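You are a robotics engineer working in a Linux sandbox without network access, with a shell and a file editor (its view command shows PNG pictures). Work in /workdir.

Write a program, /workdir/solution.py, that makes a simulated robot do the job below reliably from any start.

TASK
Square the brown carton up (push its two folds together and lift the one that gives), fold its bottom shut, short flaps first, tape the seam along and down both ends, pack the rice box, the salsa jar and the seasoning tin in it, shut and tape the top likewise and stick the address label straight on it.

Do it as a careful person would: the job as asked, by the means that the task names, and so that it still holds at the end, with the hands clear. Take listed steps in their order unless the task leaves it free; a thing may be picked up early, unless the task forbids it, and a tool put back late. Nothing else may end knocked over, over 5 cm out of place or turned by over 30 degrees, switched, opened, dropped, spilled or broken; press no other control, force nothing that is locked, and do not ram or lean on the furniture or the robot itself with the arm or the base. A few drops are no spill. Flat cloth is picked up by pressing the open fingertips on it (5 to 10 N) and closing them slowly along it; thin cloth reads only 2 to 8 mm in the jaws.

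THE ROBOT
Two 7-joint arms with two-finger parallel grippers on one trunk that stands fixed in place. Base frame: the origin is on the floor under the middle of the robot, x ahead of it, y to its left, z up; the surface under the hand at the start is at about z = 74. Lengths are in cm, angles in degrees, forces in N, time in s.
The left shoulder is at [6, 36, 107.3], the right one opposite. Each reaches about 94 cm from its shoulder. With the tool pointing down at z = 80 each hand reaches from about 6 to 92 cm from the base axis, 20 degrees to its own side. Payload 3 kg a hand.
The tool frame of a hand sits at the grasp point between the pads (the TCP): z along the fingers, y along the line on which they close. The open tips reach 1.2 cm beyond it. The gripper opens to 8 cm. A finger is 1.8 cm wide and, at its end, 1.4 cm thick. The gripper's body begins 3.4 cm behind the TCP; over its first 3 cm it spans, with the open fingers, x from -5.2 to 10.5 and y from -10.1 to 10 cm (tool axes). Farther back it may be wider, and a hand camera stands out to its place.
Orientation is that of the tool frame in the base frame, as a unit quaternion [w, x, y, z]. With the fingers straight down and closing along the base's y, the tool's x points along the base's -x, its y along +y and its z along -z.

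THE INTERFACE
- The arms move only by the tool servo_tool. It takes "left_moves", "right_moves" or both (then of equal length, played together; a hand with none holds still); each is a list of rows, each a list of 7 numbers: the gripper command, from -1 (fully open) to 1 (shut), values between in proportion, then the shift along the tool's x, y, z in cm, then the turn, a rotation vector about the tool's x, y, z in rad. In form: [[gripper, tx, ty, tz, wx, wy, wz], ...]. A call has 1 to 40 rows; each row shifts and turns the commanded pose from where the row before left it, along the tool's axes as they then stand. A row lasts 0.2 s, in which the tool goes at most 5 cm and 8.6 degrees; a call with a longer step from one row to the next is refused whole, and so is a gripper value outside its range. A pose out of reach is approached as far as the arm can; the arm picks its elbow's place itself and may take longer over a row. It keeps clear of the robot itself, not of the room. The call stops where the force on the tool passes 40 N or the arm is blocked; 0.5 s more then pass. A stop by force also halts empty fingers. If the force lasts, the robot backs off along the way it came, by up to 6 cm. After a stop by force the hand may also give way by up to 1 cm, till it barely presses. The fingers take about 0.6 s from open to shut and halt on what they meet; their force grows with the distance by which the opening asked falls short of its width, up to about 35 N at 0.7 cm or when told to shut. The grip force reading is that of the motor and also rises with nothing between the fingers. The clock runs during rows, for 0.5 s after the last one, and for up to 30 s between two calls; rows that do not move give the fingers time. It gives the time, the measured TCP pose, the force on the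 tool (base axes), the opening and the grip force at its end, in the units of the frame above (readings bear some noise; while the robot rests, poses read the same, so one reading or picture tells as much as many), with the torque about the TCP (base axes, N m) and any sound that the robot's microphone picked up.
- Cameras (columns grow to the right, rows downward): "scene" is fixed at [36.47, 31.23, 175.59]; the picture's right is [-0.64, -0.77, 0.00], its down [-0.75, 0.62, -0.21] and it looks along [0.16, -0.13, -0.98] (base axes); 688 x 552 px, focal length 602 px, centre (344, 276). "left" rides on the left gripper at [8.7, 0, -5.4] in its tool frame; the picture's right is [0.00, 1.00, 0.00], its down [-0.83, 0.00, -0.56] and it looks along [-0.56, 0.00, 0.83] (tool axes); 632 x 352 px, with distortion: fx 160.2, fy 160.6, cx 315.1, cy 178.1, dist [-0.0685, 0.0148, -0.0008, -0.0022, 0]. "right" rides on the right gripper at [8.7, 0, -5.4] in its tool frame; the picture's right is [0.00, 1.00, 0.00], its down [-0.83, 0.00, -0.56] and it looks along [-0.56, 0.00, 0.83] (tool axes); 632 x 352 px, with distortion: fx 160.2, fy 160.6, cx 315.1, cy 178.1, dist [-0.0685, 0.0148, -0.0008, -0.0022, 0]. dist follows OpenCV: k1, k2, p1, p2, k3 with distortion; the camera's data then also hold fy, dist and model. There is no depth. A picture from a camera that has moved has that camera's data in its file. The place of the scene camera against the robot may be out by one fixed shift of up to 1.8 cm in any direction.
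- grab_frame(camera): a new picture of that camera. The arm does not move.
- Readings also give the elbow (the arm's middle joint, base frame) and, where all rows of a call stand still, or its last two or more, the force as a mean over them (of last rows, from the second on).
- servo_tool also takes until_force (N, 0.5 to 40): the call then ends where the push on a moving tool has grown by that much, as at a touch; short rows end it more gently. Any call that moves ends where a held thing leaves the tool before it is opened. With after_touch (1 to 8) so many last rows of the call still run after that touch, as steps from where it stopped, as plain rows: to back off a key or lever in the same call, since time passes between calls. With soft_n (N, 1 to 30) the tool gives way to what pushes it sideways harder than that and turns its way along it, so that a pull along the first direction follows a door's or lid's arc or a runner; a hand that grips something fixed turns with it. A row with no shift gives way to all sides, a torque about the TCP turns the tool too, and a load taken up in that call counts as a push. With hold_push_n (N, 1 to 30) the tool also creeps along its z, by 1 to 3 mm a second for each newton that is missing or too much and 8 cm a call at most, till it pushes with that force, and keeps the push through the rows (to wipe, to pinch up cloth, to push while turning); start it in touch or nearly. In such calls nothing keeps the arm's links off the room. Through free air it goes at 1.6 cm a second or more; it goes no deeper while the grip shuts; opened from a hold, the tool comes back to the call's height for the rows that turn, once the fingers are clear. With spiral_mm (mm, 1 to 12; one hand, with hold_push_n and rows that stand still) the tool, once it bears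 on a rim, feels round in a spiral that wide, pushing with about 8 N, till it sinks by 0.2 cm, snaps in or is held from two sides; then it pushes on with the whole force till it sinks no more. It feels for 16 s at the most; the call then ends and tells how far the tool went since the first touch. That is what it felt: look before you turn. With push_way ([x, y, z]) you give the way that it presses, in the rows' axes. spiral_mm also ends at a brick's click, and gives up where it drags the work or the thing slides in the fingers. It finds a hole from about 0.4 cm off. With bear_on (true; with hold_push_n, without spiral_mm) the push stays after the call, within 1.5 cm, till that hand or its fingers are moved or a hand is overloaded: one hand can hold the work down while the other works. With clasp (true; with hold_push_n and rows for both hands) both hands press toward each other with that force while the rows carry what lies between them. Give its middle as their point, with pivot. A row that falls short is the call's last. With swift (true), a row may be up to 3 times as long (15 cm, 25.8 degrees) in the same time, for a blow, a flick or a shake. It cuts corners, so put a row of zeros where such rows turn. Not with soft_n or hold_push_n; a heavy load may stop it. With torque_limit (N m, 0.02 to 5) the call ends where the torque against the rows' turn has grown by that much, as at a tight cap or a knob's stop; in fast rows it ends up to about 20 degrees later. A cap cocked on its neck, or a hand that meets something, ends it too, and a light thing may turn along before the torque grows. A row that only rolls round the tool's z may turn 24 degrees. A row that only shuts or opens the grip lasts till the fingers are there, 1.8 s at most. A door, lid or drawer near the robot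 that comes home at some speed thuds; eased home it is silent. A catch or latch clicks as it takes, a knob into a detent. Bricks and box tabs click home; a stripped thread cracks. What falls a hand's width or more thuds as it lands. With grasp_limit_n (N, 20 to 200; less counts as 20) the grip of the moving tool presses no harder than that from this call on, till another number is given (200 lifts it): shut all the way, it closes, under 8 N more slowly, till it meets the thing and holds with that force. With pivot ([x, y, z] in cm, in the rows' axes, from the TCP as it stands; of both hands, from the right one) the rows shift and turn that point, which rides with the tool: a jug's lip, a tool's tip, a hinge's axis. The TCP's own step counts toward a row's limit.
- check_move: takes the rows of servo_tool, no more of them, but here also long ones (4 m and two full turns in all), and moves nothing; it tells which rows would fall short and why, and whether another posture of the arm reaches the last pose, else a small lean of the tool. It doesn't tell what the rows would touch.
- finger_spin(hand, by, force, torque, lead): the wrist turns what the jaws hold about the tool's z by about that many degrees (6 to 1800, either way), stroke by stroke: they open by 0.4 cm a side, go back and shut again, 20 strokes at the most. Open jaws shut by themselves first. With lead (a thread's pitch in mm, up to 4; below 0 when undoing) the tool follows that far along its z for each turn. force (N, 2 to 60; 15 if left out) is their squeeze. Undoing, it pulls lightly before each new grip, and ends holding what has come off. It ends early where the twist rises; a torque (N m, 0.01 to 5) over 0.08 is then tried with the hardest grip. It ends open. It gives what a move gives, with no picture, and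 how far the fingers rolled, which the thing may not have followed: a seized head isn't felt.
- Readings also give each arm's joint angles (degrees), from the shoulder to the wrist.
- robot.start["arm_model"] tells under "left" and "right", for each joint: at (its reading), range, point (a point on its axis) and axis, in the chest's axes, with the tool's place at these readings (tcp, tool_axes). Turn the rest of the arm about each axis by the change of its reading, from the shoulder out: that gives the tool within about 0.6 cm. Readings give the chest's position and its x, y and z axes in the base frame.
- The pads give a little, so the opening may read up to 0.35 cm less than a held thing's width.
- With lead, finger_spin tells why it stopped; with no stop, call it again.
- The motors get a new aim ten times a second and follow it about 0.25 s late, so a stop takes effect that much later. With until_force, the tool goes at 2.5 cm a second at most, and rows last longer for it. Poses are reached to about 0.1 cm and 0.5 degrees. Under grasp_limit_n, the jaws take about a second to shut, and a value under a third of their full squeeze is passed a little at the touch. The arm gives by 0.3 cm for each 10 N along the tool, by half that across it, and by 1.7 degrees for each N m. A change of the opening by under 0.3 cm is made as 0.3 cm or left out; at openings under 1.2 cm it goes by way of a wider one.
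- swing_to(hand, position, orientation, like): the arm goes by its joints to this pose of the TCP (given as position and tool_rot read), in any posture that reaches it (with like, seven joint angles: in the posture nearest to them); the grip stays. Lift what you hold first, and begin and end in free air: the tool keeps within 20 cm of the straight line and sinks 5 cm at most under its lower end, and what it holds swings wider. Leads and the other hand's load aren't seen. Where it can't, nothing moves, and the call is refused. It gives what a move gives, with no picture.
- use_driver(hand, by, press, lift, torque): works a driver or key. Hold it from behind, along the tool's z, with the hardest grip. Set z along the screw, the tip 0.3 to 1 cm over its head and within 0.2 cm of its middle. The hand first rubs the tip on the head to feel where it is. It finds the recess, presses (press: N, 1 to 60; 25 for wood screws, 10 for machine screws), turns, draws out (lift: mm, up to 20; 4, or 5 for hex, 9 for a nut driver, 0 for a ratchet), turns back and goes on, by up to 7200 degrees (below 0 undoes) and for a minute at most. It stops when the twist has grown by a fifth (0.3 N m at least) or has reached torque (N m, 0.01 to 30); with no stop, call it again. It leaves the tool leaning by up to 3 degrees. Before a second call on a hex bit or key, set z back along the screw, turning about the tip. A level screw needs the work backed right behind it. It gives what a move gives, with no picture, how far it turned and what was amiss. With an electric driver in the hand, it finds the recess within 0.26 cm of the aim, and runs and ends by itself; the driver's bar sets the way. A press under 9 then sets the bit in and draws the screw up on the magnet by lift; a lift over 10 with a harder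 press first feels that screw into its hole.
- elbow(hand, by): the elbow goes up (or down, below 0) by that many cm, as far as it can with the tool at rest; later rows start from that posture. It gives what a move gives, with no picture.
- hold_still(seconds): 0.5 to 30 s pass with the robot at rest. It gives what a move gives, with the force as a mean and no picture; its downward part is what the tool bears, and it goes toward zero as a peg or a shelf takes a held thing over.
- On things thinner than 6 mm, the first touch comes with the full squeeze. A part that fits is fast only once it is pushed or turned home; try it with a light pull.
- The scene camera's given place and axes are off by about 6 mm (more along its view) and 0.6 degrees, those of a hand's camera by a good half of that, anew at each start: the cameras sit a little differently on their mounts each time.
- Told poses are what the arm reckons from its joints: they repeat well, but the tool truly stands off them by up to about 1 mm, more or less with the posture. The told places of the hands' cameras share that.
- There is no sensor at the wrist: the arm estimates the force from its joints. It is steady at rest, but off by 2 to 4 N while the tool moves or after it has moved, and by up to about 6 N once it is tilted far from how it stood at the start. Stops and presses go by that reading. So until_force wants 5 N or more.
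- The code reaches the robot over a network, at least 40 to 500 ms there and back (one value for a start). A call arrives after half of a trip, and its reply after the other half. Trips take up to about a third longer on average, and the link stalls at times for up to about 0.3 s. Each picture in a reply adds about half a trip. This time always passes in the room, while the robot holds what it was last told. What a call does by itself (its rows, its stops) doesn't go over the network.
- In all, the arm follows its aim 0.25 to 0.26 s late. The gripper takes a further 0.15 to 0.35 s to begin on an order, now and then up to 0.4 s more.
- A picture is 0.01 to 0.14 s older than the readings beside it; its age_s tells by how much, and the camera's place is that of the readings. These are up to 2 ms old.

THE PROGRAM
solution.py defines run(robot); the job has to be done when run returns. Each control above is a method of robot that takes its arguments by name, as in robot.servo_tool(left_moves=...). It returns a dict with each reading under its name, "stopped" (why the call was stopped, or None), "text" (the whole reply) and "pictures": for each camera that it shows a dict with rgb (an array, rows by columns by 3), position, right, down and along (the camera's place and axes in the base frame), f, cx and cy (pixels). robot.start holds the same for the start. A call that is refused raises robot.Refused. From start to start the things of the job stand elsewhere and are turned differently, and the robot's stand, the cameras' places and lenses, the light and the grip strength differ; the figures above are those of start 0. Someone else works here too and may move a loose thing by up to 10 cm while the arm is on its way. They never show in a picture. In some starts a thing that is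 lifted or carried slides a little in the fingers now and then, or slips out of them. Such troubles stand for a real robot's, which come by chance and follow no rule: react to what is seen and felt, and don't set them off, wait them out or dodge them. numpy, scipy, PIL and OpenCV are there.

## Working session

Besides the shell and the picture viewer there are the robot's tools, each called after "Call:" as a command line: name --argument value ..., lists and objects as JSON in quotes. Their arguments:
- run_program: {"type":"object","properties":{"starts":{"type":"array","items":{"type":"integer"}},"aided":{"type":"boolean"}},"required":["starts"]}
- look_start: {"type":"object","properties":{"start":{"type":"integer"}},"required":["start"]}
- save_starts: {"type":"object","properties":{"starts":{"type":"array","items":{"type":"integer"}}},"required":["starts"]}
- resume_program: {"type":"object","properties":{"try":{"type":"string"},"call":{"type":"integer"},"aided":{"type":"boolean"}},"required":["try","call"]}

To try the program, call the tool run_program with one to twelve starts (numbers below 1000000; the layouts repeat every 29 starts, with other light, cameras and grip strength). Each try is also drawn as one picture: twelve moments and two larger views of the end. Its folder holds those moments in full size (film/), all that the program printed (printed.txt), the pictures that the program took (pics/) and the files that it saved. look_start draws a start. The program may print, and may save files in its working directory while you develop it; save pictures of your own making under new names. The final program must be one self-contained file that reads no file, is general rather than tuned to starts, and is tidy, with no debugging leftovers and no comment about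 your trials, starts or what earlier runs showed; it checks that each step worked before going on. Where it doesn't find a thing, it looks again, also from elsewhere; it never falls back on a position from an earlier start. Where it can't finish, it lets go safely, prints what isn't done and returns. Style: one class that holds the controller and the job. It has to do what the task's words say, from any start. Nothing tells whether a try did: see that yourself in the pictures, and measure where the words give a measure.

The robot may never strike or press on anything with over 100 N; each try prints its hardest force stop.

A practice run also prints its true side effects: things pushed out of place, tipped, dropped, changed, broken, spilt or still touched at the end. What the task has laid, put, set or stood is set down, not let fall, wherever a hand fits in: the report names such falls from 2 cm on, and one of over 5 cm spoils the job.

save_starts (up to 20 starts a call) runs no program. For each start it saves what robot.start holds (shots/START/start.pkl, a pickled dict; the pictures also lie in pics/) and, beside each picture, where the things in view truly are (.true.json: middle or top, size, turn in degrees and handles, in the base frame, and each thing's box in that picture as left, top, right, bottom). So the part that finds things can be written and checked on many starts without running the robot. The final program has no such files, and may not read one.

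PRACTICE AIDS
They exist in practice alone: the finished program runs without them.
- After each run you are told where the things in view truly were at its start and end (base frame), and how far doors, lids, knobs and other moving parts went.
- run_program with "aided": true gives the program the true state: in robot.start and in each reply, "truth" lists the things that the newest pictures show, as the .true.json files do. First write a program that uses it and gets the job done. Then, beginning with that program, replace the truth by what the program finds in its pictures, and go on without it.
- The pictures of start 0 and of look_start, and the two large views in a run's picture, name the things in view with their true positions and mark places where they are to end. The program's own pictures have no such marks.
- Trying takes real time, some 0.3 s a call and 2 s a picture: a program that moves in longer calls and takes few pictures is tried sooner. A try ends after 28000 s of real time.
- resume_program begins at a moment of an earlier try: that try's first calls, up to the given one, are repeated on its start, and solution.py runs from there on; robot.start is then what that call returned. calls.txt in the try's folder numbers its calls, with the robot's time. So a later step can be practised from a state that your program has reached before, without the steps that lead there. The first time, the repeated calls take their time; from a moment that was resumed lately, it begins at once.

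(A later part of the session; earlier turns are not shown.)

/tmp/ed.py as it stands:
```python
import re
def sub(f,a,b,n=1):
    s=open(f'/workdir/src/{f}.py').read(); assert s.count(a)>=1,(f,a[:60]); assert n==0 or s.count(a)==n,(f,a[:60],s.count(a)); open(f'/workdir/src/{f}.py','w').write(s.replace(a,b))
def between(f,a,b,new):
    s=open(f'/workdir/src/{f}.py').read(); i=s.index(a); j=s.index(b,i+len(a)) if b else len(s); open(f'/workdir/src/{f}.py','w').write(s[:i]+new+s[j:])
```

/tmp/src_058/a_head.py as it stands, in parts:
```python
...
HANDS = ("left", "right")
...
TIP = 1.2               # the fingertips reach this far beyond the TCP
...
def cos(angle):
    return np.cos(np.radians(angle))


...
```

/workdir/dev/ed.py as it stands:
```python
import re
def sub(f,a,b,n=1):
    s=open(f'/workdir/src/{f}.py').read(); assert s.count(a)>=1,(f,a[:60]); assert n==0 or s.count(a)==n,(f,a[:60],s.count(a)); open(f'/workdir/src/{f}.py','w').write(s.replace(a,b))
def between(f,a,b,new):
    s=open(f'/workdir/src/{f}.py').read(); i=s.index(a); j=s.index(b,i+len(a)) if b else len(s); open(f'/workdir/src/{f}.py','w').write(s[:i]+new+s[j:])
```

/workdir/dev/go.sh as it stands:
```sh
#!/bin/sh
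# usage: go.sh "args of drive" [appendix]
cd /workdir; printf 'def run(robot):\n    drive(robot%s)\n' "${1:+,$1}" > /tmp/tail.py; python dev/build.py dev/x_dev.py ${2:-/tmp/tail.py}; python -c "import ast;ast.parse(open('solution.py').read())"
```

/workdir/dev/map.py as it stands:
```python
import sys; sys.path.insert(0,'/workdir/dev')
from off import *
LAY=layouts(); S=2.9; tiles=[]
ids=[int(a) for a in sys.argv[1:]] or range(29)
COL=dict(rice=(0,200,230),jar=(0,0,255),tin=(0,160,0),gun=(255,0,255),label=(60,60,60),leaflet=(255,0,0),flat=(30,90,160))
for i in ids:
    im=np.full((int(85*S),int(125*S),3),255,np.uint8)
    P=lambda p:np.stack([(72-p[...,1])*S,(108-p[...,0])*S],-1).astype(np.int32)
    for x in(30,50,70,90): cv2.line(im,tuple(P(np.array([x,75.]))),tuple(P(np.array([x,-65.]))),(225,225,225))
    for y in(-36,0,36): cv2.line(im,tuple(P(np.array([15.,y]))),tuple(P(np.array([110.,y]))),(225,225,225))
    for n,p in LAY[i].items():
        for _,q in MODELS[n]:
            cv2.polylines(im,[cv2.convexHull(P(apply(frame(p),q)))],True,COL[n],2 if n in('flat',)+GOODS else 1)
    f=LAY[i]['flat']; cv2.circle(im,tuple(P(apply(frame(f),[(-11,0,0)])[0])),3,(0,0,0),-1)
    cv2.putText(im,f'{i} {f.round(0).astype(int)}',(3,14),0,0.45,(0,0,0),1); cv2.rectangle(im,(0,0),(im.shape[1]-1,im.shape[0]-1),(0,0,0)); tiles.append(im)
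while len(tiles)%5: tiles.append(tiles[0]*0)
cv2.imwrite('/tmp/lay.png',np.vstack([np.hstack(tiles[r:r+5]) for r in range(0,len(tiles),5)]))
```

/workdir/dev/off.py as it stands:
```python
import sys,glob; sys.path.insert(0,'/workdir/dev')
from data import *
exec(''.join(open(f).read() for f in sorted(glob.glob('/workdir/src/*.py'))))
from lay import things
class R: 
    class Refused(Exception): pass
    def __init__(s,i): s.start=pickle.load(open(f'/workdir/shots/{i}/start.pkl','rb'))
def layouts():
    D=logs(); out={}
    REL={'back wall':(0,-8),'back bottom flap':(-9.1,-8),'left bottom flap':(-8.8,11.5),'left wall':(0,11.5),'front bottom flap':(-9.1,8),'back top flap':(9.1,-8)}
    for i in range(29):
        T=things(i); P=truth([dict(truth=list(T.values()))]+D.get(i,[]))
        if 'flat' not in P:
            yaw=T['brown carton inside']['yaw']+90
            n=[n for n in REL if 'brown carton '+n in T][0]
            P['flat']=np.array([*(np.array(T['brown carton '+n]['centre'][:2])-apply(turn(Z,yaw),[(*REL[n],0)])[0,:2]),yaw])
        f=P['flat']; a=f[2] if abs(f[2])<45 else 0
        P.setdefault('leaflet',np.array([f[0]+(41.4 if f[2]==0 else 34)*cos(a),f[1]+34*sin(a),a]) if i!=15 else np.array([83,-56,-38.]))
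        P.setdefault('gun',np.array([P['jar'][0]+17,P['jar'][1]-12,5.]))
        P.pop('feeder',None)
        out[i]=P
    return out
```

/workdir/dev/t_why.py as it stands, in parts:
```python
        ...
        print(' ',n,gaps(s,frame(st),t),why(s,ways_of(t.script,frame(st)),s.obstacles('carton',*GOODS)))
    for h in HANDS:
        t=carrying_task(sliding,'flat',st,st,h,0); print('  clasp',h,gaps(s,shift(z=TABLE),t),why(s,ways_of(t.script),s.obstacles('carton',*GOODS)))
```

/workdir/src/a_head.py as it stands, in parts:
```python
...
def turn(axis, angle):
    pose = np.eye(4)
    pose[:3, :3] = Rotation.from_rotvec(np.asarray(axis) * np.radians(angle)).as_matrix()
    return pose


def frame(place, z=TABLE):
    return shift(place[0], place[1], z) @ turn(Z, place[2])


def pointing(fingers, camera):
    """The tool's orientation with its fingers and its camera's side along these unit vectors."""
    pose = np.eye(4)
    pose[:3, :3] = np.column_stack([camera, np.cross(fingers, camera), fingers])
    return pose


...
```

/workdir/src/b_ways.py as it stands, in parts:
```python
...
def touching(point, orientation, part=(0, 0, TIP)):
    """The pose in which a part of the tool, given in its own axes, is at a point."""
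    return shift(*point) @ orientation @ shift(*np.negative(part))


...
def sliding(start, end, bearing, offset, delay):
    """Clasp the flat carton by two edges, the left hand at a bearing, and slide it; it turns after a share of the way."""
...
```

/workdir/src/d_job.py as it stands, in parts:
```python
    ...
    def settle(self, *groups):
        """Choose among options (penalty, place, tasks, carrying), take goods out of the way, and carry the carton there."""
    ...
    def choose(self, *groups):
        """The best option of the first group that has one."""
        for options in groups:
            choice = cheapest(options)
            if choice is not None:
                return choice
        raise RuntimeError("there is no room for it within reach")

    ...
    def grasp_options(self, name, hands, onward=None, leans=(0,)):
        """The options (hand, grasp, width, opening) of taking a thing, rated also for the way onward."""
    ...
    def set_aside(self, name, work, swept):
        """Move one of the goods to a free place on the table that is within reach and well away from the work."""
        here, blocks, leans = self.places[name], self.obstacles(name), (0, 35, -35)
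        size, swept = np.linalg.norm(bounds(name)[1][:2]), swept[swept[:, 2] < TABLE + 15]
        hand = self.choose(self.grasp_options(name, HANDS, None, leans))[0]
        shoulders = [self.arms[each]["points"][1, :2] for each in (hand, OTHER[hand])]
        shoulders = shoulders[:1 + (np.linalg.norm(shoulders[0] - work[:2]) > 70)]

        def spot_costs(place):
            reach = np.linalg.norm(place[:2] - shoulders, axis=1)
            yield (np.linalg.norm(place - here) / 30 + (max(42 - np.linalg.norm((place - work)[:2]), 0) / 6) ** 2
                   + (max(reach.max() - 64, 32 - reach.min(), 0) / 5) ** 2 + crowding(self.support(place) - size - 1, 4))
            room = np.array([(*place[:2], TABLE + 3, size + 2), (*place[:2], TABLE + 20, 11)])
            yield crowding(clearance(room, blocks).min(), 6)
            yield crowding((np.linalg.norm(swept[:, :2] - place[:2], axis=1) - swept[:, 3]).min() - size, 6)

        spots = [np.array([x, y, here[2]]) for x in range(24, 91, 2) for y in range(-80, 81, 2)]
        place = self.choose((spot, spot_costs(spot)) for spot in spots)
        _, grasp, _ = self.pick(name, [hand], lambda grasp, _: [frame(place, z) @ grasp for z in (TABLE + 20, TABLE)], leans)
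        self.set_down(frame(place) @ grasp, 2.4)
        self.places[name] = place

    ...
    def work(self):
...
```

```bash
cd /workdir; cat > /tmp/e5.py <<'E'
from ed import *
between('d_job','        hand = self.choose(self.grasp_options(name, HANDS, None, leans))[0]','        def spot_costs','''        shoulders = {hand: self.arms[hand]["points"][1, :2] for hand in HANDS}
        packers = [hand for hand in HANDS if np.linalg.norm(shoulders[hand] - work[:2]) < 78]
        hand = self.choose(*(self.grasp_options(name, hands, None, leans) for hands in (packers, HANDS)))[0]
        needed = [shoulders[each] for each in ([hand] if hand in packers else HANDS)]

''')
sub('d_job','reach = np.linalg.norm(place[:2] - shoulders, axis=1)','reach = np.linalg.norm(place[:2] - needed, axis=1)')
E
dev/py /tmp/e5.py
sed -i "s/    for h in HANDS:\$/    for b in (0,90,180):/; s/t=carrying_task(sliding,'flat',st,st,h,0); print('  clasp',h,/t=carrying_task(sliding,'flat',st,st,b,0,0); print('  clasp',b,np.round(list(s.costs(0,st,[task_of(sliding(z,z,b,0,0))],None))),/" dev/t_why.py; dev/py dev/t_why.py 27 19 | cut -c1-250
```

```text
27 [ 70.9  19.  -27. ]
  sq0 {'jar': -2.4, 'label': -1.2} l 55.9 margin 4(j4@84/91) ease 0.009@84 gap 6.6 miss 3.4@90 | r 1.8 margin 27(j4@41/91) ease 0.064@41 gap 10.1 miss 0.0@88 => 57.8
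  sq12 {'jar': -2.4, 'label': 0.6} l 56.1 margin 4(j4@84/91) ease 0.009@84 gap 7.9 miss 3.6@77 | r 1.8 margin 27(j4@67/91) ease 0.064@45 gap 9.8 miss 0.0@23 => 58.0
  turn {'jar': -0.1, 'label': 0.4} l 65.9 margin -14(j4@7/28) ease 0.011@12 gap 5.6 miss 9.4@27 | r 0.1 margin 22(j5@8/28) ease 0.154@23 gap 10.4 miss 0.0@26 => 66.0
  clasp 0 [16.  0. 96.] {} l 41.6 margin 0(j1@5/35) ease 0.062@34 gap 13.4 miss 8.9@33 | r 56.7 margin -13(j4@16/35) ease 0.000@28 gap 13.6 miss 1.5@16 => 152.0
  clasp 90 [ 3. 36.  0.] {'jar': -1.6, 'label': -1.2} l 0.2 margin 38(j2@8/34) ease 0.105@8 gap 6.6 miss 0.0@32 | r 0.2 margin 26(j2@10/34) ease 0.151@0 gap 13.6 miss 0.1@31 => 0.4
  clasp 180 [55.  0. 39.] {} l 0.0 margin 48(j4@8/37) ease 0.189@0 gap 13.6 miss 0.0@34 | r 37.2 margin 18(j4@5/37) ease 0.044@5 gap 15.2 miss 13.1@10 => 37.2
19 [61.1  8.  26. ]
  sq0 {'tin': -0.2} l 0.0 margin 30(j4@36/91) ease 0.148@29 gap 13.6 miss 0.0@18 | r 0.1 margin 42(j2@87/91) ease 0.141@87 gap 8.9 miss 0.0@86 => 0.1
  sq12 {} l 0.0 margin 30(j4@36/91) ease 0.109@27 gap 13.4 miss 0.0@18 | r 0.1 margin 38(j2@87/91) ease 0.141@87 gap 8.9 miss 0.0@86 => 0.2
  turn {} l 0.0 margin 29(j4@1/27) ease 0.207@1 gap 10.4 miss 0.0@5 | r 3.0 margin 19(j4@24/27) ease 0.053@24 gap 6.1 miss 0.0@24 => 3.0
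  clasp 0 [1. 3. 0.] {} l 0.1 margin 42(j2@31/34) ease 0.129@31 gap 13.4 miss 0.0@32 | r 0.1 margin 56(j2@14/34) ease 0.109@0 gap 13.6 miss 0.0@33 => 0.4
  clasp 90 [0. 3. 0.] {} l 0.2 margin 17(j7@0/34) ease 0.198@0 gap 13.6 miss 0.0@31 | r 0.1 margin 27(j7@9/34) ease 0.148@8 gap 10.5 miss 0.0@32 => 0.3
  clasp 180 [27.  3. 71.] {} l 0.0 margin 23(j7@10/36) ease 0.102@3 gap 13.7 miss 0.0@35 | r 59.8 margin -2(j4@6/36) ease 0.007@6 gap 14.2 miss 5.3@10 => 102.8
```

```bash
cd /workdir; cat > /tmp/e6.py <<'E'
from ed import *
between('b_ways','    half, cameras = (19.5','    return [(3, [ends(0','''    half, lean, cameras = (19.5, 15, (-X, X)) if bearing == 90 else (13.1, 0, (-X * cos(bearing),) * 2)

    def ends(share, gap, height):
        shares = np.clip(np.array([share, share, share - delay]) / (1 - delay), 0, 1)
        return [frame(start + shares * (end - start), height) @ turn(Z, bearing)
                @ touching((side * (half + gap + lean / 100), offset, 0.15), turn(Y, -side * lean) @ pointing(-Z, camera),
                           (-0.9 * side * camera[0], 0, TIP)) for side, camera in zip((1, -1), cameras)]

''')
E
dev/py /tmp/e6.py; (time T=570 dev/py dev/t_plan.py 27 15 3 8 5 9 11 22 25 28 14 26) 2>&1 | cut -c1-360
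```

```text
27 [ 71  19 -27] [64 14 0] (90, 7, 0) (2 3 2 1 0 0) 15s | r | ->[ 56 -26 -30] | jar r | [58 14 -6] (1,) (1 0 0 0 0 0 0) 4s | [58 14 -6] (2,) (1 0 0 0 0 0 1 0) 5s | [58 14 -6] (3,) (1 0 0 0 0 0 1 0) 5s | rice l | jar r | tin l
15 [ 62 -29 -26] [ 56 -26 -12] (180, 0, 0) (2 0 0 1 0 0) 7s | [ 58 -22 6] (1,) (6 0 0 0 1 1 0) 4s | [ 58 -22 6] (2,) (5 0 0 0 1 1 0 0) 6s | [ 58 -22 6] (3,) (5 0 0 0 1 1 0 0) 6s | lL | ->[ 80 4 -152] | rice lL | rice l | jar r | tin r
3 [72 16  0] [72 16 0] (7 0 0 1) | [62 14 -6] (1,) (6 3 0 0 1 1 1) 8s | r | ->[ 70 -32 -90] | jar r | [62 12 -6] (2,) (4 0 0 1 1 0 2 0) 4s | [62 12 -6] (3,) (4 0 0 0 1 0 2 0) 4s | rice l | jar r | tin l
8 [42 12  0] [42 14 12] (0, 0, 0) (1 1 0 0 0 1) 15s | [50 14 0] (1,) (0 0 0 0 1 0 0) 5s | [52 12 0] (2,) (0 0 0 0 0 0 0 1) 6s | [52 12 0] (3,) (0 0 0 1 0 0 0 1) 6s | rice l | jar r | tin l
5 [56 11  0] [56 11 0] (1 3 0 0) | l | ->[ 48 48 177] | rice l | [54 10 0] (1,) (0 0 0 0 0 0 0) 4s | [52 14 0] (2,) (0 0 0 0 0 0 0 0) 5s | [52 14 0] (3,) (0 0 0 0 0 0 0 0) 5s | rice l | jar r | tin l1.4
9 [46 12 -6] [46 12 -6] (1 2 0 0) | [50 12 0] (1,) (1 0 0 0 1 0 0) 5s | [50 12 0] (2,) (1 0 0 0 1 0 0 0) 7s | [50 14 0] (3,) (0 0 0 0 1 0 0 0) 6s | rice l | jar r | tin l
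11 [52 11  0] [52 11 0] (1 0 0 0) | [52 12 0] (1,) (0 0 0 0 0 0 0) 5s | [54 12 0] (2,) (0 0 0 0 0 0 0 1) 6s | [54 12 0] (3,) (0 0 0 1 0 0 0 1) 7s | rice l | jar r | tin l
22 [56 11  0] [56 11 0] (1 0 0 0) | [54 10 0] (1,) (0 0 0 0 0 0 0) 5s | [52 14 0] (2,) (0 0 0 0 0 0 0 0) 6s | [52 14 0] (3,) (0 0 0 0 0 0 0 0) 6s | rice l | jar r | tin l
25 [56 11  0] [56 11 0] (1 0 0 0) | [54 10 0] (1,) (0 0 0 0 0 0 0) 4s | [52 14 0] (2,) (0 0 0 0 0 0 0 0) 6s | [52 14 0] (3,) (0 0 0 0 0 0 0 0) 5s | rice l | jar r | tin l
28 [52 16  0] [52 16 0] (1 0 0 0) | [52 16 0] (1,) (0 0 0 0 0 0 0) 5s | [52 18 0] (2,) (0 0 0 0 1 0 0 1) 6s | [52 18 0] (3,) (0 0 0 1 1 0 0 1) 6s | rice l | jar r | tin l0.7
14 [45 10 -6] [45 10 -6] (1 0 0 0) | [50 10 -6] (1,) (1 0 0 0 2 0 0) 10s | [46 16 6] (2,) (1 3 0 0 1 0 0 1) 9s | l | ->[34 58 -1] | rice l | [46 18 12] (3,) (1 0 0 1 1 0 0 1) 7s | rice l | jar r | tin l
26 [61 17 -6] [61 17 -6] (1 9 0 0) | l | ->[ 64 62 -136] | tin l | [52 16 0] (1,) (0 0 4 0 0 0 0) 8s | [54 16 0] (2,) (0 0 0 0 0 0 0 1) 5s | [54 16 0] (3,) (0 0 0 1 0 0 0 1) 6s | rice l | jar r | tin l

real	2m26.826s
user	4m34.648s
sys	0m0.654s
```

```bash
cd /workdir
dev/go.sh "None,4"
```

```text
(no output)
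```

Call:
run_program --starts '[1,12,15,27,20,8]' --aided true

```text
start 1: the program ran to its end; ended at 385 s after 188 calls; force stops 0; side effects: none; picture: runs/063_start1/film.png
truly, at the start (base frame, cm): rice box middle [46.9, 48.3, 77.6], turned 131.0 degrees; brown carton inside top [41.6, 17.4, 82.3], turned -10.0 degrees; salsa jar middle [30.0, 1.6, 77.5], turned -140.0 degrees; seasoning tin middle [38.2, 55.1, 77.7], turned -91.0 degrees; address label middle [61.8, 52.5, 81.5], turned -94.0 degrees; brown carton left top flap middle [40.4, 31.0, 74.8], turned to 0.0 degrees (shut 90.0, open 0.0); brown carton front top flap middle [44.0, 30.7, 74.2], turned to 0.0 degrees (shut 90.0, open 0.0); brown carton back bottom flap middle [56.5, 10.0, 75.1], turned to 0.0 degrees (shut 90.0, open 0.0); brown carton front bottom flap middle [40.8, 12.8, 74.2], turned to 0.0 degrees (shut 90.0, open 0.0); brown carton left bottom flap middle [37.4, 13.8, 74.8], turned to 0.0 degrees (shut 90.0, open 0.0); brown carton left wall middle [38.9, 22.4, 74.8], turned to 2.0 degrees (shut 90.0, open 0.0); brown carton back wall middle [58.1, 19.0, 75.1], turned to 178.0 degrees (shut 90.0, open 0.0); red tape gun middle [54.2, -11.0, 76.9], turned 21.0 degrees; brown carton back top flap middle [59.7, 27.9, 75.1], turned to 0.0 degrees (shut 90.0, open 0.0); label feeder middle [64.4, 52.3, 77.7], turned -94.0 degrees; leaflet middle [83.3, 19.6, 87.3], turned -93.0 degrees
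truly, at the end (base frame, cm): brown carton middle [55.5, 28.2, 87.1], turned 175.0 degrees; rice box middle [50.0, 66.0, 77.6], turned 130.0 degrees; brown carton inside top [54.8, 20.0, 91.6], turned 175.0 degrees; salsa jar middle [30.0, 1.6, 77.5], turned -140.0 degrees; seasoning tin middle [38.2, 55.1, 77.7], turned -91.0 degrees; address label middle [61.8, 52.5, 81.5], turned -94.0 degrees; brown carton left bottom flap middle [62.1, 19.6, 91.8], turned to 90.0 degrees (shut 90.0, open 0.0); brown carton left wall middle [66.1, 19.1, 87.1], turned to 87.6 degrees (shut 90.0, open 0.0); brown carton front bottom flap middle [55.1, 24.1, 92.2], turned to 90.3 degrees (shut 90.0, open 0.0); brown carton back bottom flap middle [53.8, 16.0, 92.2], turned to 90.2 degrees (shut 90.0, open 0.0); brown carton back wall middle [53.4, 11.9, 87.1], turned to 92.4 degrees (shut 90.0, open 0.0); brown carton left top flap middle [66.1, 19.1, 78.4], turned to -0.1 degrees (shut 90.0, open 0.0); leaflet middle [83.3, 19.6, 87.3], turned -93.0 degrees; brown carton right bottom flap middle [46.9, 20.6, 91.8], turned to 90.0 degrees (shut 90.0, open 0.0); brown carton back top flap middle [53.4, 12.0, 78.0], turned to 0.1 degrees (shut 90.0, open 0.0); brown carton right wall middle [42.8, 21.1, 87.1], turned to 87.6 degrees (shut 90.0, open 0.0)
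truly, parts that move: brown carton left top flap turns from 90 (shut) to 0 (open) degrees: 0 at the start, -0.1 to 0 on the way, -0.1 at the end; brown carton front top flap turns from 90 (shut) to 0 (open) degrees: 0 at the start, 0 to 1.8 on the way, 1.8 at the end; brown carton back bottom flap turns from 90 (shut) to 0 (open) degrees: 0 at the start, -0.2 to 90.3 on the way, 90.2 at the end; brown carton front bottom flap turns from 90 (shut) to 0 (open) degrees: 0 at the start, 0 to 90.3 on the way, 90.3 at the end; brown carton left bottom flap turns from 90 (shut) to 0 (open) degrees: 0 at the start, -0.3 to 162.4 on the way, 90 at the end; brown carton left wall turns from 90 (shut) to 0 (open) degrees: 2 at the start, 2 to 135 on the way, 87.6 at the end; brown carton back wall turns from 90 (shut) to 0 (open) degrees: 178 at the start, 45 to 178 on the way, 92.4 at the end; brown carton back top flap turns from 90 (shut) to 0 (open) degrees: 0 at the start, -0.5 to 2.7 on the way, 0.1 at the end

start 12: the program ran to its end; ended at 255 s after 124 calls; force stops 9, the hardest at 40 N; side effects: none; picture: runs/063_start12/film.png
truly, at the start (base frame, cm): brown carton middle [56.2, 22.8, 74.2], turned 6.0 degrees; rice box middle [62.1, 49.7, 77.6], turned -79.0 degrees; brown carton inside top [56.7, 18.3, 82.3], turned 6.0 degrees; salsa jar middle [44.8, -1.5, 77.5], turned -58.0 degrees; seasoning tin middle [46.1, 49.0, 77.7], turned 99.0 degrees; address label middle [75.8, 44.9, 81.5], turned -81.0 degrees; brown carton left bottom flap middle [53.6, 13.7, 74.8], turned to 0.0 degrees (shut 90.0, open 0.0); brown carton left top flap middle [51.8, 31.1, 74.8], turned to 0.0 degrees (shut 90.0, open 0.0); brown carton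 front top flap middle [55.2, 31.9, 74.2], turned to 0.0 degrees (shut 90.0, open 0.0); brown carton front bottom flap middle [57.1, 13.7, 74.2], turned to 0.0 degrees (shut 90.0, open 0.0); brown carton left wall middle [52.7, 22.4, 74.8], turned to 2.0 degrees (shut 90.0, open 0.0); brown carton back top flap middle [71.1, 33.5, 75.1], turned to 0.0 degrees (shut 90.0, open 0.0); label feeder middle [78.4, 45.3, 77.7], turned -81.0 degrees
truly, at the end (base frame, cm): rice box middle [62.1, 49.7, 77.6], turned -79.0 degrees; brown carton inside top [57.1, 18.0, 82.3], turned 3.0 degrees; salsa jar middle [46.1, -12.1, 77.5], turned -57.0 degrees; seasoning tin middle [46.1, 49.0, 77.7], turned 99.0 degrees; address label middle [75.8, 44.9, 81.5], turned -81.0 degrees; brown carton left top flap middle [52.9, 31.0, 74.9], turned to -0.2 degrees (shut 90.0, open 0.0); brown carton front top flap middle [56.4, 31.6, 74.2], turned to 0.1 degrees (shut 90.0, open 0.0); label feeder middle [78.4, 45.3, 77.7], turned -81.0 degrees; brown carton back top flap middle [72.3, 32.5, 75.1], turned to 0.5 degrees (shut 90.0, open 0.0); red tape gun middle [68.3, -14.5, 76.9], turned 6.0 degrees
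truly, parts that move: brown carton left bottom flap turns from 90 (shut) to 0 (open) degrees: 0 at the start, -0.1 to 0 on the way, -0.1 at the end; brown carton left top flap turns from 90 (shut) to 0 (open) degrees: 0 at the start, -0.2 to 0 on the way, -0.2 at the end; brown carton front top flap turns from 90 (shut) to 0 (open) degrees: 0 at the start, 0 to 0.6 on the way, 0.1 at the end; brown carton front bottom flap turns from 90 (shut) to 0 (open) degrees: 0 at the start, 0 to 0.3 on the way, 0.1 at the end; brown carton left wall turns from 90 (shut) to 0 (open) degrees: 2 at the start, 2 to 2 on the way, 2 at the end; brown carton back top flap turns from 90 (shut) to 0 (open) degrees: 0 at the start, 0 to 0.5 on the way, 0.5 at the end; brown carton back wall turns from 90 (shut) to 0 (open) degrees: 178 at the start, 178 to 178 on the way, 178 at the end; brown carton back bottom flap turns from 90 (shut) to 0 (open) degrees: 0 at the start, 0 to 0.5 on the way, 0.4 at the end
FAILED 1 square the carton up stopped in row 10 (right hand): the force on the tool passed its limit at 40 N (the readings are from after the stop); the commanded pose is now the m
1@49:stopped in row 5 (right hand): the force on the tool passed  | 1@57:notdone | 1@71:stopped in row 6 (right hand): the force on the tool passed  | 1@81:notdone | 1@93:stopped in row 9 (right hand): the force on the tool passed  | 1@102:notdone | 1@116:stopped in row 10 (right hand): the force on the tool passed | 1@124:notdone

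start 15: the program ran to its end; ended at 484 s after 286 calls; force stops 0; side effects: none; picture: runs/063_start15/film.png
truly, at the start (base frame, cm): rice box middle [83.7, 5.5, 77.6], turned -152.0 degrees; brown carton inside top [61.9, -20.1, 82.3], turned -116.0 degrees; salsa jar middle [33.9, -43.3, 77.5], turned -112.0 degrees; seasoning tin middle [84.8, -29.3, 77.7], turned -70.0 degrees; address label middle [89.6, -13.5, 81.5], turned -98.0 degrees; brown carton back bottom flap middle [50.7, -32.4, 75.1], turned to 0.0 degrees (shut 90.0, open 0.0); brown carton left bottom flap middle [59.6, -15.1, 74.8], turned to 0.0 degrees (shut 90.0, open 0.0); brown carton front bottom flap middle [57.7, -18.1, 74.2], turned to 0.0 degrees (shut 90.0, open 0.0); brown carton back wall middle [58.8, -36.5, 75.1], turned to 178.0 degrees (shut 90.0, open 0.0); brown carton left wall middle [67.5, -19.0, 74.8], turned to 2.0 degrees (shut 90.0, open 0.0)
truly, at the end (base frame, cm): brown carton middle [51.2, -16.4, 87.1], turned -174.0 degrees; rice box middle [83.7, 5.5, 77.6], turned -152.0 degrees; brown carton inside top [52.0, -24.6, 91.6], turned -174.0 degrees; salsa jar middle [33.9, -43.3, 77.5], turned -112.0 degrees; seasoning tin middle [84.8, -29.3, 77.7], turned -70.0 degrees; address label middle [89.6, -13.5, 81.5], turned -98.0 degrees; brown carton back bottom flap middle [52.5, -29.7, 94.9], turned to 48.9 degrees (shut 90.0, open 0.0); brown carton right bottom flap middle [44.4, -25.3, 92.0], turned to 87.2 degrees (shut 90.0, open 0.0); brown carton front bottom flap middle [51.5, -19.6, 94.7], turned to 51.5 degrees (shut 90.0, open 0.0); brown carton back wall middle [52.8, -32.7, 87.1], turned to 90.2 degrees (shut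 90.0, open 0.0); brown carton right wall middle [40.4, -25.8, 87.1], turned to 89.8 degrees (shut 90.0, open 0.0); brown carton left bottom flap middle [59.6, -23.8, 92.0], turned to 87.4 degrees (shut 90.0, open 0.0); brown carton left wall middle [63.6, -23.4, 87.1], turned to 89.8 degrees (shut 90.0, open 0.0); brown carton back top flap middle [52.8, -32.7, 78.0], turned to 0.7 degrees (shut 90.0, open 0.0); brown carton right top flap middle [40.4, -25.7, 78.4], turned to 0.0 degrees (shut 90.0, open 0.0); brown carton front top flap middle [51.2, -16.5, 78.0], turned to 0.8 degrees (shut 90.0, open 0.0)
truly, parts that move: brown carton back bottom flap turns from 90 (shut) to 0 (open) degrees: 0 at the start, 0 to 90.3 on the way, 48.9 at the end; brown carton left bottom flap turns from 90 (shut) to 0 (open) degrees: 0 at the start, 0 to 162.8 on the way, 87.4 at the end; brown carton front bottom flap turns from 90 (shut) to 0 (open) degrees: 0 at the start, 0 to 90.3 on the way, 51.5 at the end; brown carton back wall turns from 90 (shut) to 0 (open) degrees: 178 at the start, 45 to 178 on the way, 90.2 at the end; brown carton left wall turns from 90 (shut) to 0 (open) degrees: 2 at the start, 2 to 135 on the way, 89.8 at the end; brown carton left top flap turns from 90 (shut) to 0 (open) degrees: 0 at the start, -0.3 to 0 on the way, -0.3 at the end; brown carton front top flap turns from 90 (shut) to 0 (open) degrees: 0 at the start, 0 to 1.3 on the way, 0.8 at the end; brown carton back top flap turns from 90 (shut) to 0 (open) degrees: 0 at the start, -0.3 to 1.8 on the way, 0.7 at the end
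FAILED 4 tape its bottom it is out of reach
4@133:the right hand feels nothing | 4@154:notdone | 4@180:it is out of reach | 4@197:notdone | 4@224:it is out of reach | 4@241:notdone | 4@268:it is out of reach | 4@286:notdone

start 27: the program ran to its end; ended at 353 s after 192 calls; force stops 0; side effects: none; picture: runs/063_start27/film.png
truly, at the start (base frame, cm): rice box middle [64.1, 55.9, 77.6], turned 50.0 degrees; brown carton inside top [70.6, 28.2, 82.3], turned -117.0 degrees; salsa jar middle [59.4, -3.1, 77.5], turned -30.0 degrees; seasoning tin middle [55.4, 49.3, 77.7], turned 81.0 degrees; address label middle [77.8, 50.6, 81.5], turned -125.0 degrees; brown carton back wall middle [67.3, 11.9, 75.1], turned to 178.0 degrees (shut 90.0, open 0.0); brown carton back top flap middle [75.5, 7.8, 75.1], turned to 0.0 degrees (shut 90.0, open 0.0); brown carton right bottom flap middle [57.9, 12.7, 74.5], turned to -0.0 degrees (shut 90.0, open 0.0); brown carton back bottom flap middle [59.2, 16.1, 75.1], turned to 0.0 degrees (shut 90.0, open 0.0); red tape gun middle [81.5, -24.3, 76.9], turned 5.0 degrees; brown carton left bottom flap middle [68.3, 33.3, 74.8], turned to 0.0 degrees (shut 90.0, open 0.0); tortilla warmer middle [8.5, 68.5, 77.0], turned 0.0 degrees; brown carton front bottom flap middle [66.4, 30.3, 74.2], turned to 0.0 degrees (shut 90.0, open 0.0); brown carton front top flap middle [82.7, 22.1, 74.2], turned to 0.0 degrees (shut 90.0, open 0.0); brown carton left wall middle [76.1, 29.3, 74.8], turned to 2.0 degrees (shut 90.0, open 0.0)
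truly, at the end (base frame, cm): brown carton middle [59.8, 22.1, 87.1], turned 175.0 degrees; rice box middle [64.1, 55.9, 77.6], turned 50.0 degrees; brown carton inside top [59.0, 14.0, 91.6], turned 175.0 degrees; salsa jar middle [56.0, -22.0, 77.5], turned -30.0 degrees; seasoning tin middle [55.4, 49.3, 77.7], turned 81.0 degrees; address label middle [77.8, 50.6, 81.5], turned -125.0 degrees; brown carton left bottom flap middle [66.3, 13.4, 91.8], turned to 90.0 degrees (shut 90.0, open 0.0); brown carton left wall middle [70.3, 12.9, 87.1], turned to 87.6 degrees (shut 90.0, open 0.0); brown carton front bottom flap middle [59.4, 18.1, 92.2], turned to 90.3 degrees (shut 90.0, open 0.0); brown carton back bottom flap middle [58.0, 9.9, 92.2], turned to 90.2 degrees (shut 90.0, open 0.0); brown carton back wall middle [57.6, 5.9, 87.1], turned to 92.4 degrees (shut 90.0, open 0.0); brown carton left top flap middle [70.3, 12.9, 78.4], turned to 0.0 degrees (shut 90.0, open 0.0); brown carton right bottom flap middle [51.1, 14.6, 91.8], turned to 90.0 degrees (shut 90.0, open 0.0); brown carton front top flap middle [59.8, 22.0, 78.0], turned to 1.9 degrees (shut 90.0, open 0.0); brown carton back top flap middle [57.6, 5.9, 78.0], turned to 0.7 degrees (shut 90.0, open 0.0); brown carton right wall middle [47.1, 15.1, 87.1], turned to 87.6 degrees (shut 90.0, open 0.0)
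truly, parts that move: brown carton back wall turns from 90 (shut) to 0 (open) degrees: 178 at the start, 45 to 178 on the way, 92.4 at the end; brown carton back top flap turns from 90 (shut) to 0 (open) degrees: 0 at the start, 0 to 1.9 on the way, 0.7 at the end; brown carton right bottom flap turns from 90 (shut) to 0 (open) degrees: -0 at the start, -0 to 159.3 on the way, 90 at the end; brown carton back bottom flap turns from 90 (shut) to 0 (open) degrees: 0 at the start, 0 to 90.3 on the way, 90.2 at the end; brown carton left bottom flap turns from 90 (shut) to 0 (open) degrees: 0 at the start, 0 to 161.9 on the way, 90 at the end; brown carton front bottom flap turns from 90 (shut) to 0 (open) degrees: 0 at the start, 0 to 90.3 on the way, 90.3 at the end; brown carton front top flap turns from 90 (shut) to 0 (open) degrees: 0 at the start, 0 to 1.9 on the way, 1.9 at the end; brown carton left wall turns from 90 (shut) to 0 (open) degrees: 2 at the start, 2 to 135 on the way, 87.6 at the end
3@90:it is out of reach | 3@98:notdone

start 20: the program ran to its end; ended at 337 s after 191 calls; force stops 0; side effects: none; picture: runs/063_start20/film.png
truly, at the start (base frame, cm): rice box middle [70.1, 37.9, 77.6], turned 177.0 degrees; brown carton inside top [59.0, 23.4, 82.3], turned -110.0 degrees; salsa jar middle [46.0, -14.8, 77.5], turned -90.0 degrees; seasoning tin middle [45.8, 49.0, 77.7], turned 32.0 degrees; address label middle [67.0, 48.0, 81.5], turned -90.0 degrees; label feeder middle [69.6, 48.0, 77.7], turned -90.0 degrees; brown carton left bottom flap middle [56.1, 28.2, 74.8], turned to 0.0 degrees (shut 90.0, open 0.0); brown carton back wall middle [57.6, 6.9, 75.1], turned to 178.0 degrees (shut 90.0, open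 0.0); brown carton back top flap middle [66.2, 3.7, 75.1], turned to 0.0 degrees (shut 90.0, open 0.0); brown carton front bottom flap middle [54.6, 25.0, 74.2], turned to 0.0 degrees (shut 90.0, open 0.0); brown carton back bottom flap middle [49.1, 10.0, 75.1], turned to 0.0 degrees (shut 90.0, open 0.0); brown carton left wall middle [64.4, 25.2, 74.8], turned to 2.0 degrees (shut 90.0, open 0.0); red tape gun middle [60.4, -23.1, 76.9], turned 10.0 degrees; brown carton front top flap middle [71.7, 18.7, 74.2], turned to 0.0 degrees (shut 90.0, open 0.0); brown carton left top flap middle [72.6, 22.2, 74.8], turned to 0.0 degrees (shut 90.0, open 0.0)
truly, at the end (base frame, cm): brown carton middle [52.9, 22.7, 87.1], turned -180.0 degrees; rice box middle [54.1, 62.0, 77.6], turned 178.0 degrees; brown carton inside top [52.9, 14.5, 91.6], turned -180.0 degrees; salsa jar middle [46.0, -14.8, 77.5], turned -90.0 degrees; seasoning tin middle [45.8, 49.0, 77.7], turned 32.0 degrees; address label middle [67.0, 48.0, 81.5], turned -90.0 degrees; brown carton left bottom flap middle [60.2, 14.7, 91.8], turned to 90.0 degrees (shut 90.0, open 0.0); brown carton left wall middle [64.3, 14.6, 87.1], turned to 87.6 degrees (shut 90.0, open 0.0); brown carton front bottom flap middle [52.9, 18.6, 92.2], turned to 90.3 degrees (shut 90.0, open 0.0); brown carton back bottom flap middle [52.3, 10.4, 92.2], turned to 90.1 degrees (shut 90.0, open 0.0); brown carton back wall middle [52.3, 6.4, 87.1], turned to 92.4 degrees (shut 90.0, open 0.0); brown carton left top flap middle [64.3, 14.6, 78.4], turned to 0.0 degrees (shut 90.0, open 0.0); brown carton right bottom flap middle [45.0, 14.3, 91.8], turned to 90.0 degrees (shut 90.0, open 0.0); brown carton back top flap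 middle [52.3, 6.4, 78.0], turned to 0.1 degrees (shut 90.0, open 0.0); brown carton right wall middle [40.9, 14.4, 87.1], turned to 87.6 degrees (shut 90.0, open 0.0); brown carton right top flap middle [40.9, 14.5, 78.4], turned to 0.0 degrees (shut 90.0, open 0.0)
truly, parts that move: brown carton left bottom flap turns from 90 (shut) to 0 (open) degrees: 0 at the start, 0 to 161.4 on the way, 90 at the end; brown carton back wall turns from 90 (shut) to 0 (open) degrees: 178 at the start, 45 to 178 on the way, 92.4 at the end; brown carton back top flap turns from 90 (shut) to 0 (open) degrees: 0 at the start, 0 to 1.9 on the way, 0.1 at the end; brown carton front bottom flap turns from 90 (shut) to 0 (open) degrees: 0 at the start, 0 to 90.3 on the way, 90.3 at the end; brown carton back bottom flap turns from 90 (shut) to 0 (open) degrees: 0 at the start, 0 to 90.3 on the way, 90.1 at the end; brown carton left wall turns from 90 (shut) to 0 (open) degrees: 2 at the start, 2 to 135 on the way, 87.6 at the end; brown carton front top flap turns from 90 (shut) to 0 (open) degrees: 0 at the start, 0 to 2.4 on the way, 2 at the end; brown carton left top flap turns from 90 (shut) to 0 (open) degrees: 0 at the start, 0 to 0 on the way, 0 at the end

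start 8: the program ran to its end; ended at 608 s after 325 calls; force stops 0; side effects: none; picture: runs/063_start8/film.png
truly, at the start (base frame, cm): brown carton middle [42.3, 20.3, 74.2], turned -90.0 degrees; rice box middle [41.4, 48.6, 77.6], turned 5.0 degrees; brown carton inside top [37.9, 20.3, 82.3], turned -90.0 degrees; salsa jar middle [33.6, -11.2, 77.5], turned -99.0 degrees; seasoning tin middle [45.8, 39.8, 77.7], turned -180.0 degrees; address label middle [56.9, 45.0, 81.5], turned -72.0 degrees; brown carton back top flap middle [51.6, 4.4, 75.1], turned to 0.0 degrees (shut 90.0, open 0.0); brown carton back wall middle [42.4, 4.3, 75.1], turned to 178.0 degrees (shut 90.0, open 0.0); brown carton back bottom flap middle [33.3, 4.3, 75.1], turned to 0.0 degrees (shut 90.0, open 0.0); brown carton front top flap middle [51.4, 20.4, 74.2], turned to 0.0 degrees (shut 90.0, open 0.0); brown carton left top flap middle [51.0, 23.9, 74.8], turned to 0.0 degrees (shut 90.0, open 0.0); brown carton left wall middle [42.3, 23.8, 74.8], turned to 2.0 degrees (shut 90.0, open 0.0); red tape gun middle [52.3, -13.8, 76.9], turned 8.0 degrees; brown carton front bottom flap middle [33.2, 20.2, 74.2], turned to 0.0 degrees (shut 90.0, open 0.0); brown carton left bottom flap middle [33.5, 23.8, 74.8], turned to 0.0 degrees (shut 90.0, open 0.0); leaflet middle [80.6, 9.5, 87.3], turned -88.0 degrees
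truly, at the end (base frame, cm): brown carton middle [44.4, 21.1, 87.1], turned 179.0 degrees; rice box middle [41.4, 48.6, 77.6], turned 5.0 degrees; brown carton inside top [44.3, 12.9, 91.6], turned 179.0 degrees; salsa jar middle [33.6, -11.2, 77.5], turned -99.0 degrees; seasoning tin middle [45.8, 39.8, 77.7], turned -180.0 degrees; address label middle [56.9, 45.0, 81.5], turned -72.0 degrees; brown carton left bottom flap middle [51.9, 12.8, 91.8], turned to 90.0 degrees (shut 90.0, open 0.0); brown carton left wall middle [56.0, 12.7, 87.1], turned to 89.8 degrees (shut 90.0, open 0.0); brown carton back bottom flap middle [44.3, 8.8, 92.2], turned to 90.2 degrees (shut 90.0, open 0.0); brown carton front bottom flap middle [44.4, 17.0, 92.2], turned to 90.3 degrees (shut 90.0, open 0.0); brown carton back wall middle [44.2, 4.7, 87.1], turned to 90.2 degrees (shut 90.0, open 0.0); brown carton left top flap middle [56.0, 12.7, 78.4], turned to -0.2 degrees (shut 90.0, open 0.0); brown carton right bottom flap middle [36.7, 12.9, 91.8], turned to 90.0 degrees (shut 90.0, open 0.0); brown carton back top flap middle [44.2, 4.7, 78.0], turned to 0.7 degrees (shut 90.0, open 0.0); leaflet middle [80.6, 9.5, 87.3], turned -88.0 degrees; brown carton right wall middle [32.6, 13.0, 87.1], turned to 89.8 degrees (shut 90.0, open 0.0)
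truly, parts that move: brown carton back top flap turns from 90 (shut) to 0 (open) degrees: 0 at the start, -0.7 to 1.1 on the way, 0.7 at the end; brown carton back wall turns from 90 (shut) to 0 (open) degrees: 178 at the start, 45 to 178 on the way, 90.2 at the end; brown carton back bottom flap turns from 90 (shut) to 0 (open) degrees: 0 at the start, 0 to 90.3 on the way, 90.2 at the end; brown carton front top flap turns from 90 (shut) to 0 (open) degrees: 0 at the start, 0 to 2.2 on the way, 1.3 at the end; brown carton left top flap turns from 90 (shut) to 0 (open) degrees: 0 at the start, -0.2 to 0 on the way, -0.2 at the end; brown carton left wall turns from 90 (shut) to 0 (open) degrees: 2 at the start, 2 to 135 on the way, 89.8 at the end; brown carton front bottom flap turns from 90 (shut) to 0 (open) degrees: 0 at the start, 0 to 90.3 on the way, 90.3 at the end; brown carton left bottom flap turns from 90 (shut) to 0 (open) degrees: 0 at the start, 0 to 162.5 on the way, 90 at the end
4@159:notdone | 4@229:notdone | 4@292:the tape does not catch
```

```bash
cd /workdir; W=150 dev/lg 063_start12 1 | head -24; echo; for s in 1 27 20 15 8; do echo == $s; W=130 dev/lg 063_start$s 4 | grep 'felt\|heard\|tape?\|TROUBLE\|see bot\|chose \[[0-9(]' | cut -c1-110 | awk '/heard/{printf "%s ", $NF; next}{print}' | head -${N:-34}; done
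```

```text
[13 t21] STEP 1 square the carton up
[13 t21] chose [(1.5409728760621548), ([58., 18., 6.]), (0, 7, 0)] 12s
[13 t21] chose ['right', ([-1. , 0. , 0. , 0. , 0. , 6.4]), (5.4), (7.800000000000001)] 0s
[13 t21] chose [46. -12. 0.] 0s
[13 t21] chose ['right', ([-1. , 0. , 0. , 0. , 0. , 6.4]), (5.4), (7.800000000000001)] 0s
[18 t40] mv r [44.7 -1.7 88.2] F[-0.9 1.2 0.7] w8.0
[19 t40] see jar [44.6 -1.4 0.] 0.73 moved [0. 0.2 0.] err [-0.16, 0.07] -32.0
[20 t41] mv r [44.7 -1.5 83.2] F[0.2 -0.5 2.1] w8.0
[21 t41] see jar [44.7 -1.4 0.] 0.77 moved [0.1 0. 0.] err [-0.08, 0.11] -32.0
[22 t43] mv r [44.7 -1.5 80.4] F[0.7 0.1 3.3] w8.0
[23 t45] mv r [44.7 -1.5 80.4] F[0.5 0.3 2.] w5.23
[24 t46] mv r [44.6 -1.5 82.3] F[-0.4 0.2 -2.6] w5.23
[30 t54] mv r [46. -12.1 82.9] F[-0.5 -0.9 -0.8] w5.17
[31 t57] mv r [46. -12. 80.6] F[1. 0.2 -1.] w5.17
[33 t60] mv r [46. -12.1 80.8] F[0.7 0.4 0.8] w7.77
[37 t67] swing left [3. -10. -4. 123. -1. 67. 95.] off 1.0
[40 t74] mv l [55.8 37.6 77.3] F[0.6 0.4 -1.3] w8.0 r [58.7 7.8 77.3] F[1.2 0.5 0.5] w7.77
[42 t74] see flat [65. 24. 98.4] 0.53 moved [0.8 0.6 2.7] [56.2, 22.8, 74.2] yaw 6.0 tilt 0 baW178 leW2
[43 t76] mv l [55.7 37.6 75.4] F[0.9 -0.1 -0.8] w8.0 r [58.7 7.8 75.3] F[1.1 -0.1 -0.5] w7.77
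[44 t77] mv l [55.9 36.6 75.4] F[-1.1 12.5 1.5] w8.0 r [58.7 8.8 75.3] F[-2. -14.1 4.] w7.83
[45 t80] >> stopped in row 13 (right hand): the force on the tool passed its limit at 40 N (the readings are from after th
[46 t82] >> stopped in row 5 (right hand): the force on the tool passed its limit at 40 N (the readings are from after the
[46 t82] mv l [65.9 35.1 75.6] F[1. 0.7 -1.] w8.0 r [45.7 15.7 75.2] F[1.8 -2. 1.] w8.0
[47 t86] >> stopped in row 18 (right hand): the force on the tool passed its limit at 40 N (the readings are from after th

== 1
[107 t252] chose [0, ([54.2, 19.7, -7.1]), None] 0s
rip [135 t295] felt 1.4 [-0.1, -0.2, -0.2, 1.5, 2.3, 3.9] 3.9 w 2.18
rip rip [143 t307] felt 1.2 [-0.1, -0.9, 0.1, 0.4, 2.3] 7.1 w 2.18
rip rip rip rip [158 t340] felt 1.6 [1.0, 0.9, 1.0, 0.3, 1.9, 3.8] 5.2 w 2.18
rip snap [175 t368] see bottom taped [54.3 19.9 -5.8] 0.84 moved [0.1 0.2 1.3] [55.5, 28.2, 87.1] yaw 175.0 tilt 90 baB
[175 t368] tape? [-10. 18.3] True
[181 t376] tape? [-11.8 16.3] True
[188 t385] tape? [11.8 16.3] True
== 27
[113 t226] chose [0, ([58.4, 13.8, -6.2]), None] 0s
rip [140 t266] felt 1.2 [-0.6, -1.7, -2.7, -1.4, -0.0, 1.1] 1.1 w 2.18
rip rip [149 t278] felt 1.4 [-0.1, 1.3, 1.5, 0.7, 1.5, 3.4] 7.3 w 2.18
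rip rip rip [162 t308] felt 1.2 [0.0, 0.2, 2.1, 0.5, 3.0] 5.2 w 2.18
rip snap [179 t334] see bottom taped [58.4 14. -5.3] 0.89 moved [-0. 0.2 1.] [59.8, 22.1, 87.1] yaw 175.0 tilt 90 baB90
[179 t334] tape? [-10. 18.3] True
[185 t343] tape? [-11.8 16.3] True
[192 t353] tape? [11.8 16.3] True
== 20
[101 t204] chose [0, ([52.1, 14.3, -2.4]), None] 0s
rip [131 t247] felt 1.2 [-0.5, 0.6, 0.1, 0.9, 2.1, 4.4] 4.4 w 2.19
rip rip [139 t258] felt 1.2 [0.4, 0.8, 1.1, 0.5, 4.8] 9.2 w 2.19
rip rip rip rip rip [159 t294] felt 2.6 [1.3, 4.0, 3.3, 4.0, 4.0, 4.9] 5.1 w 2.3
rip snap [176 t320] see bottom taped [52.3 14.3 -0.5] 0.86 moved [0.2 0. 1.9] [52.9, 22.7, 87.1] yaw -180.0 tilt 90 baB
[176 t320] tape? [-10. 18.3] True
[182 t328] tape? [-11.8 16.3] True
[189 t336] tape? [11.8 16.3] True
== 15
[80 t178] chose [0, ([58.1, -23.8, 6.6]), None] 0s
[116 t227] felt 3.2 [6.7, 6.6, 5.5, 6.3, 5.7, 6.8] 6.8 w 2.41
[133 t245] felt 3.2 [3.0, 4.1, 4.5, 4.5, 4.6, 5.3] 5.3 w 2.39
[133 t245] TROUBLE RuntimeError('the right hand feels nothing') ['tape', 'start_tape', 'feel', 'feel']
[154 t274] see bottom folded [51.7 -24. 4.9] 0.84 moved [-6.4 -0.1 -1.7] [51.2, -16.0, 87.1] yaw -175.0 tilt 9
[154 t274] chose [(2.6246957945315774), ([58., -24., 6.]), (18.2,)] 1s
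[167 t301] see bottom folded [51.8 -24.3 5.6] 0.82 moved [-6.2 -0.3 -0.4] [51.2, -16.5, 87.1] yaw -174.0 tilt 
[180 t320] TROUBLE RuntimeError('it is out of reach') ['tape', 'enter']
[197 t342] see bottom folded [51.6 -24.3 5.3] 0.82 moved [-0.1 0. -0.4] [51.2, -16.5, 87.1] yaw -174.0 tilt 90
[197 t342] chose [(2.6247016073603446), ([58., -24., 6.]), (18.2,)] 2s
[210 t368] see bottom folded [51.7 -24.3 5.1] 0.82 moved [-6.3 -0.3 -0.9] [51.1, -16.4, 87.1] yaw -174.0 tilt 
[224 t388] TROUBLE RuntimeError('it is out of reach') ['tape', 'enter']
[241 t412] see bottom folded [51.7 -24.3 4.9] 0.84 moved [0. 0. -0.2] [51.1, -16.4, 87.1] yaw -174.0 tilt 90 b
[241 t412] chose [(2.625438105514423), ([58., -24., 6.]), (18.2,)] 2s
[254 t439] see bottom folded [51.7 -24.3 5.] 0.83 moved [-6.3 -0.3 -1.] [51.2, -16.4, 87.1] yaw -174.0 tilt 90
[268 t461] TROUBLE RuntimeError('it is out of reach') ['tape', 'enter']
[286 t484] see bottom folded [51.8 -24.3 5.] 0.83 moved [0.1 0. 0.] [51.2, -16.4, 87.1] yaw -174.0 tilt 90 baB
== 8
[86 t216] chose [0, ([50.9, 13.7, 0.8]), None] 0s
rip [118 t269] felt 1.6 [-1.1, -0.9, 0.5, 0.8, 3.3, 3.9] 3.9 w 2.18
rip rip [125 t280] felt 1.0 [1.7, 1.8, 1.6, 3.2] 8.6 w 2.18
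rip rip rip rip [142 t316] felt 2.0 [-0.7, -2.0, 2.3, 4.0, 3.5, 4.8] 6.5 w 2.21
rip snap [159 t344] see bottom folded [51. 13.7 2.3] 0.85 moved [0.1 0. 1.6] [50.7, 22.1, 87.1] yaw -178.0 tilt 90 baB9
[159 t344] chose [0, ([51. , 13.7, 2.3]), None] 0s
rip [189 t394] felt 1.4 [1.9, 0.6, 1.1, 2.1, 4.7, 5.6] 5.6 w 2.18
rip rip [196 t405] felt 1.0 [0.1, -1.0, 0.5, 5.6] 11.2 w 2.18
rip rip rip rip [210 t438] felt 1.4 [0.5, -1.2, -0.2, 1.3, 2.7, 4.7] 5.0 w 2.18
rip snap [229 t469] see bottom folded [51.2 13.6 4.4] 0.85 moved [0.2 -0.1 2.1] [50.7, 22.0, 87.1] yaw -176.0 tilt 90 b
[229 t469] chose [0, ([51.2, 13.6, 4.4]), None] 0s
[266 t524] felt 3.0 [6.5, 6.2, 8.0, 6.0, 6.3, 6.8] 8.7 w 2.3
[280 t541] felt 2.6 [5.1, 6.7, 7.3, 7.8, 5.9, 7.7] 8.5 w 2.25
[291 t555] felt 2.0 [2.7, 5.0, 5.8, 6.1, 4.8, 7.0] 8.3 w 2.21
[292 t556] TROUBLE RuntimeError('the tape does not catch') ['tape', 'start_tape']
[311 t585] see bottom taped [44.3 12.7 -0.7] 0.86 moved [-6.9 -0.9 -5.1] [44.4, 21.1, 87.1] yaw 179.0 tilt 90 
[311 t585] tape? [-10. 18.3] True
[317 t592] tape? [-11.8 16.3] True
[325 t608] tape? [11.8 16.3] True
```

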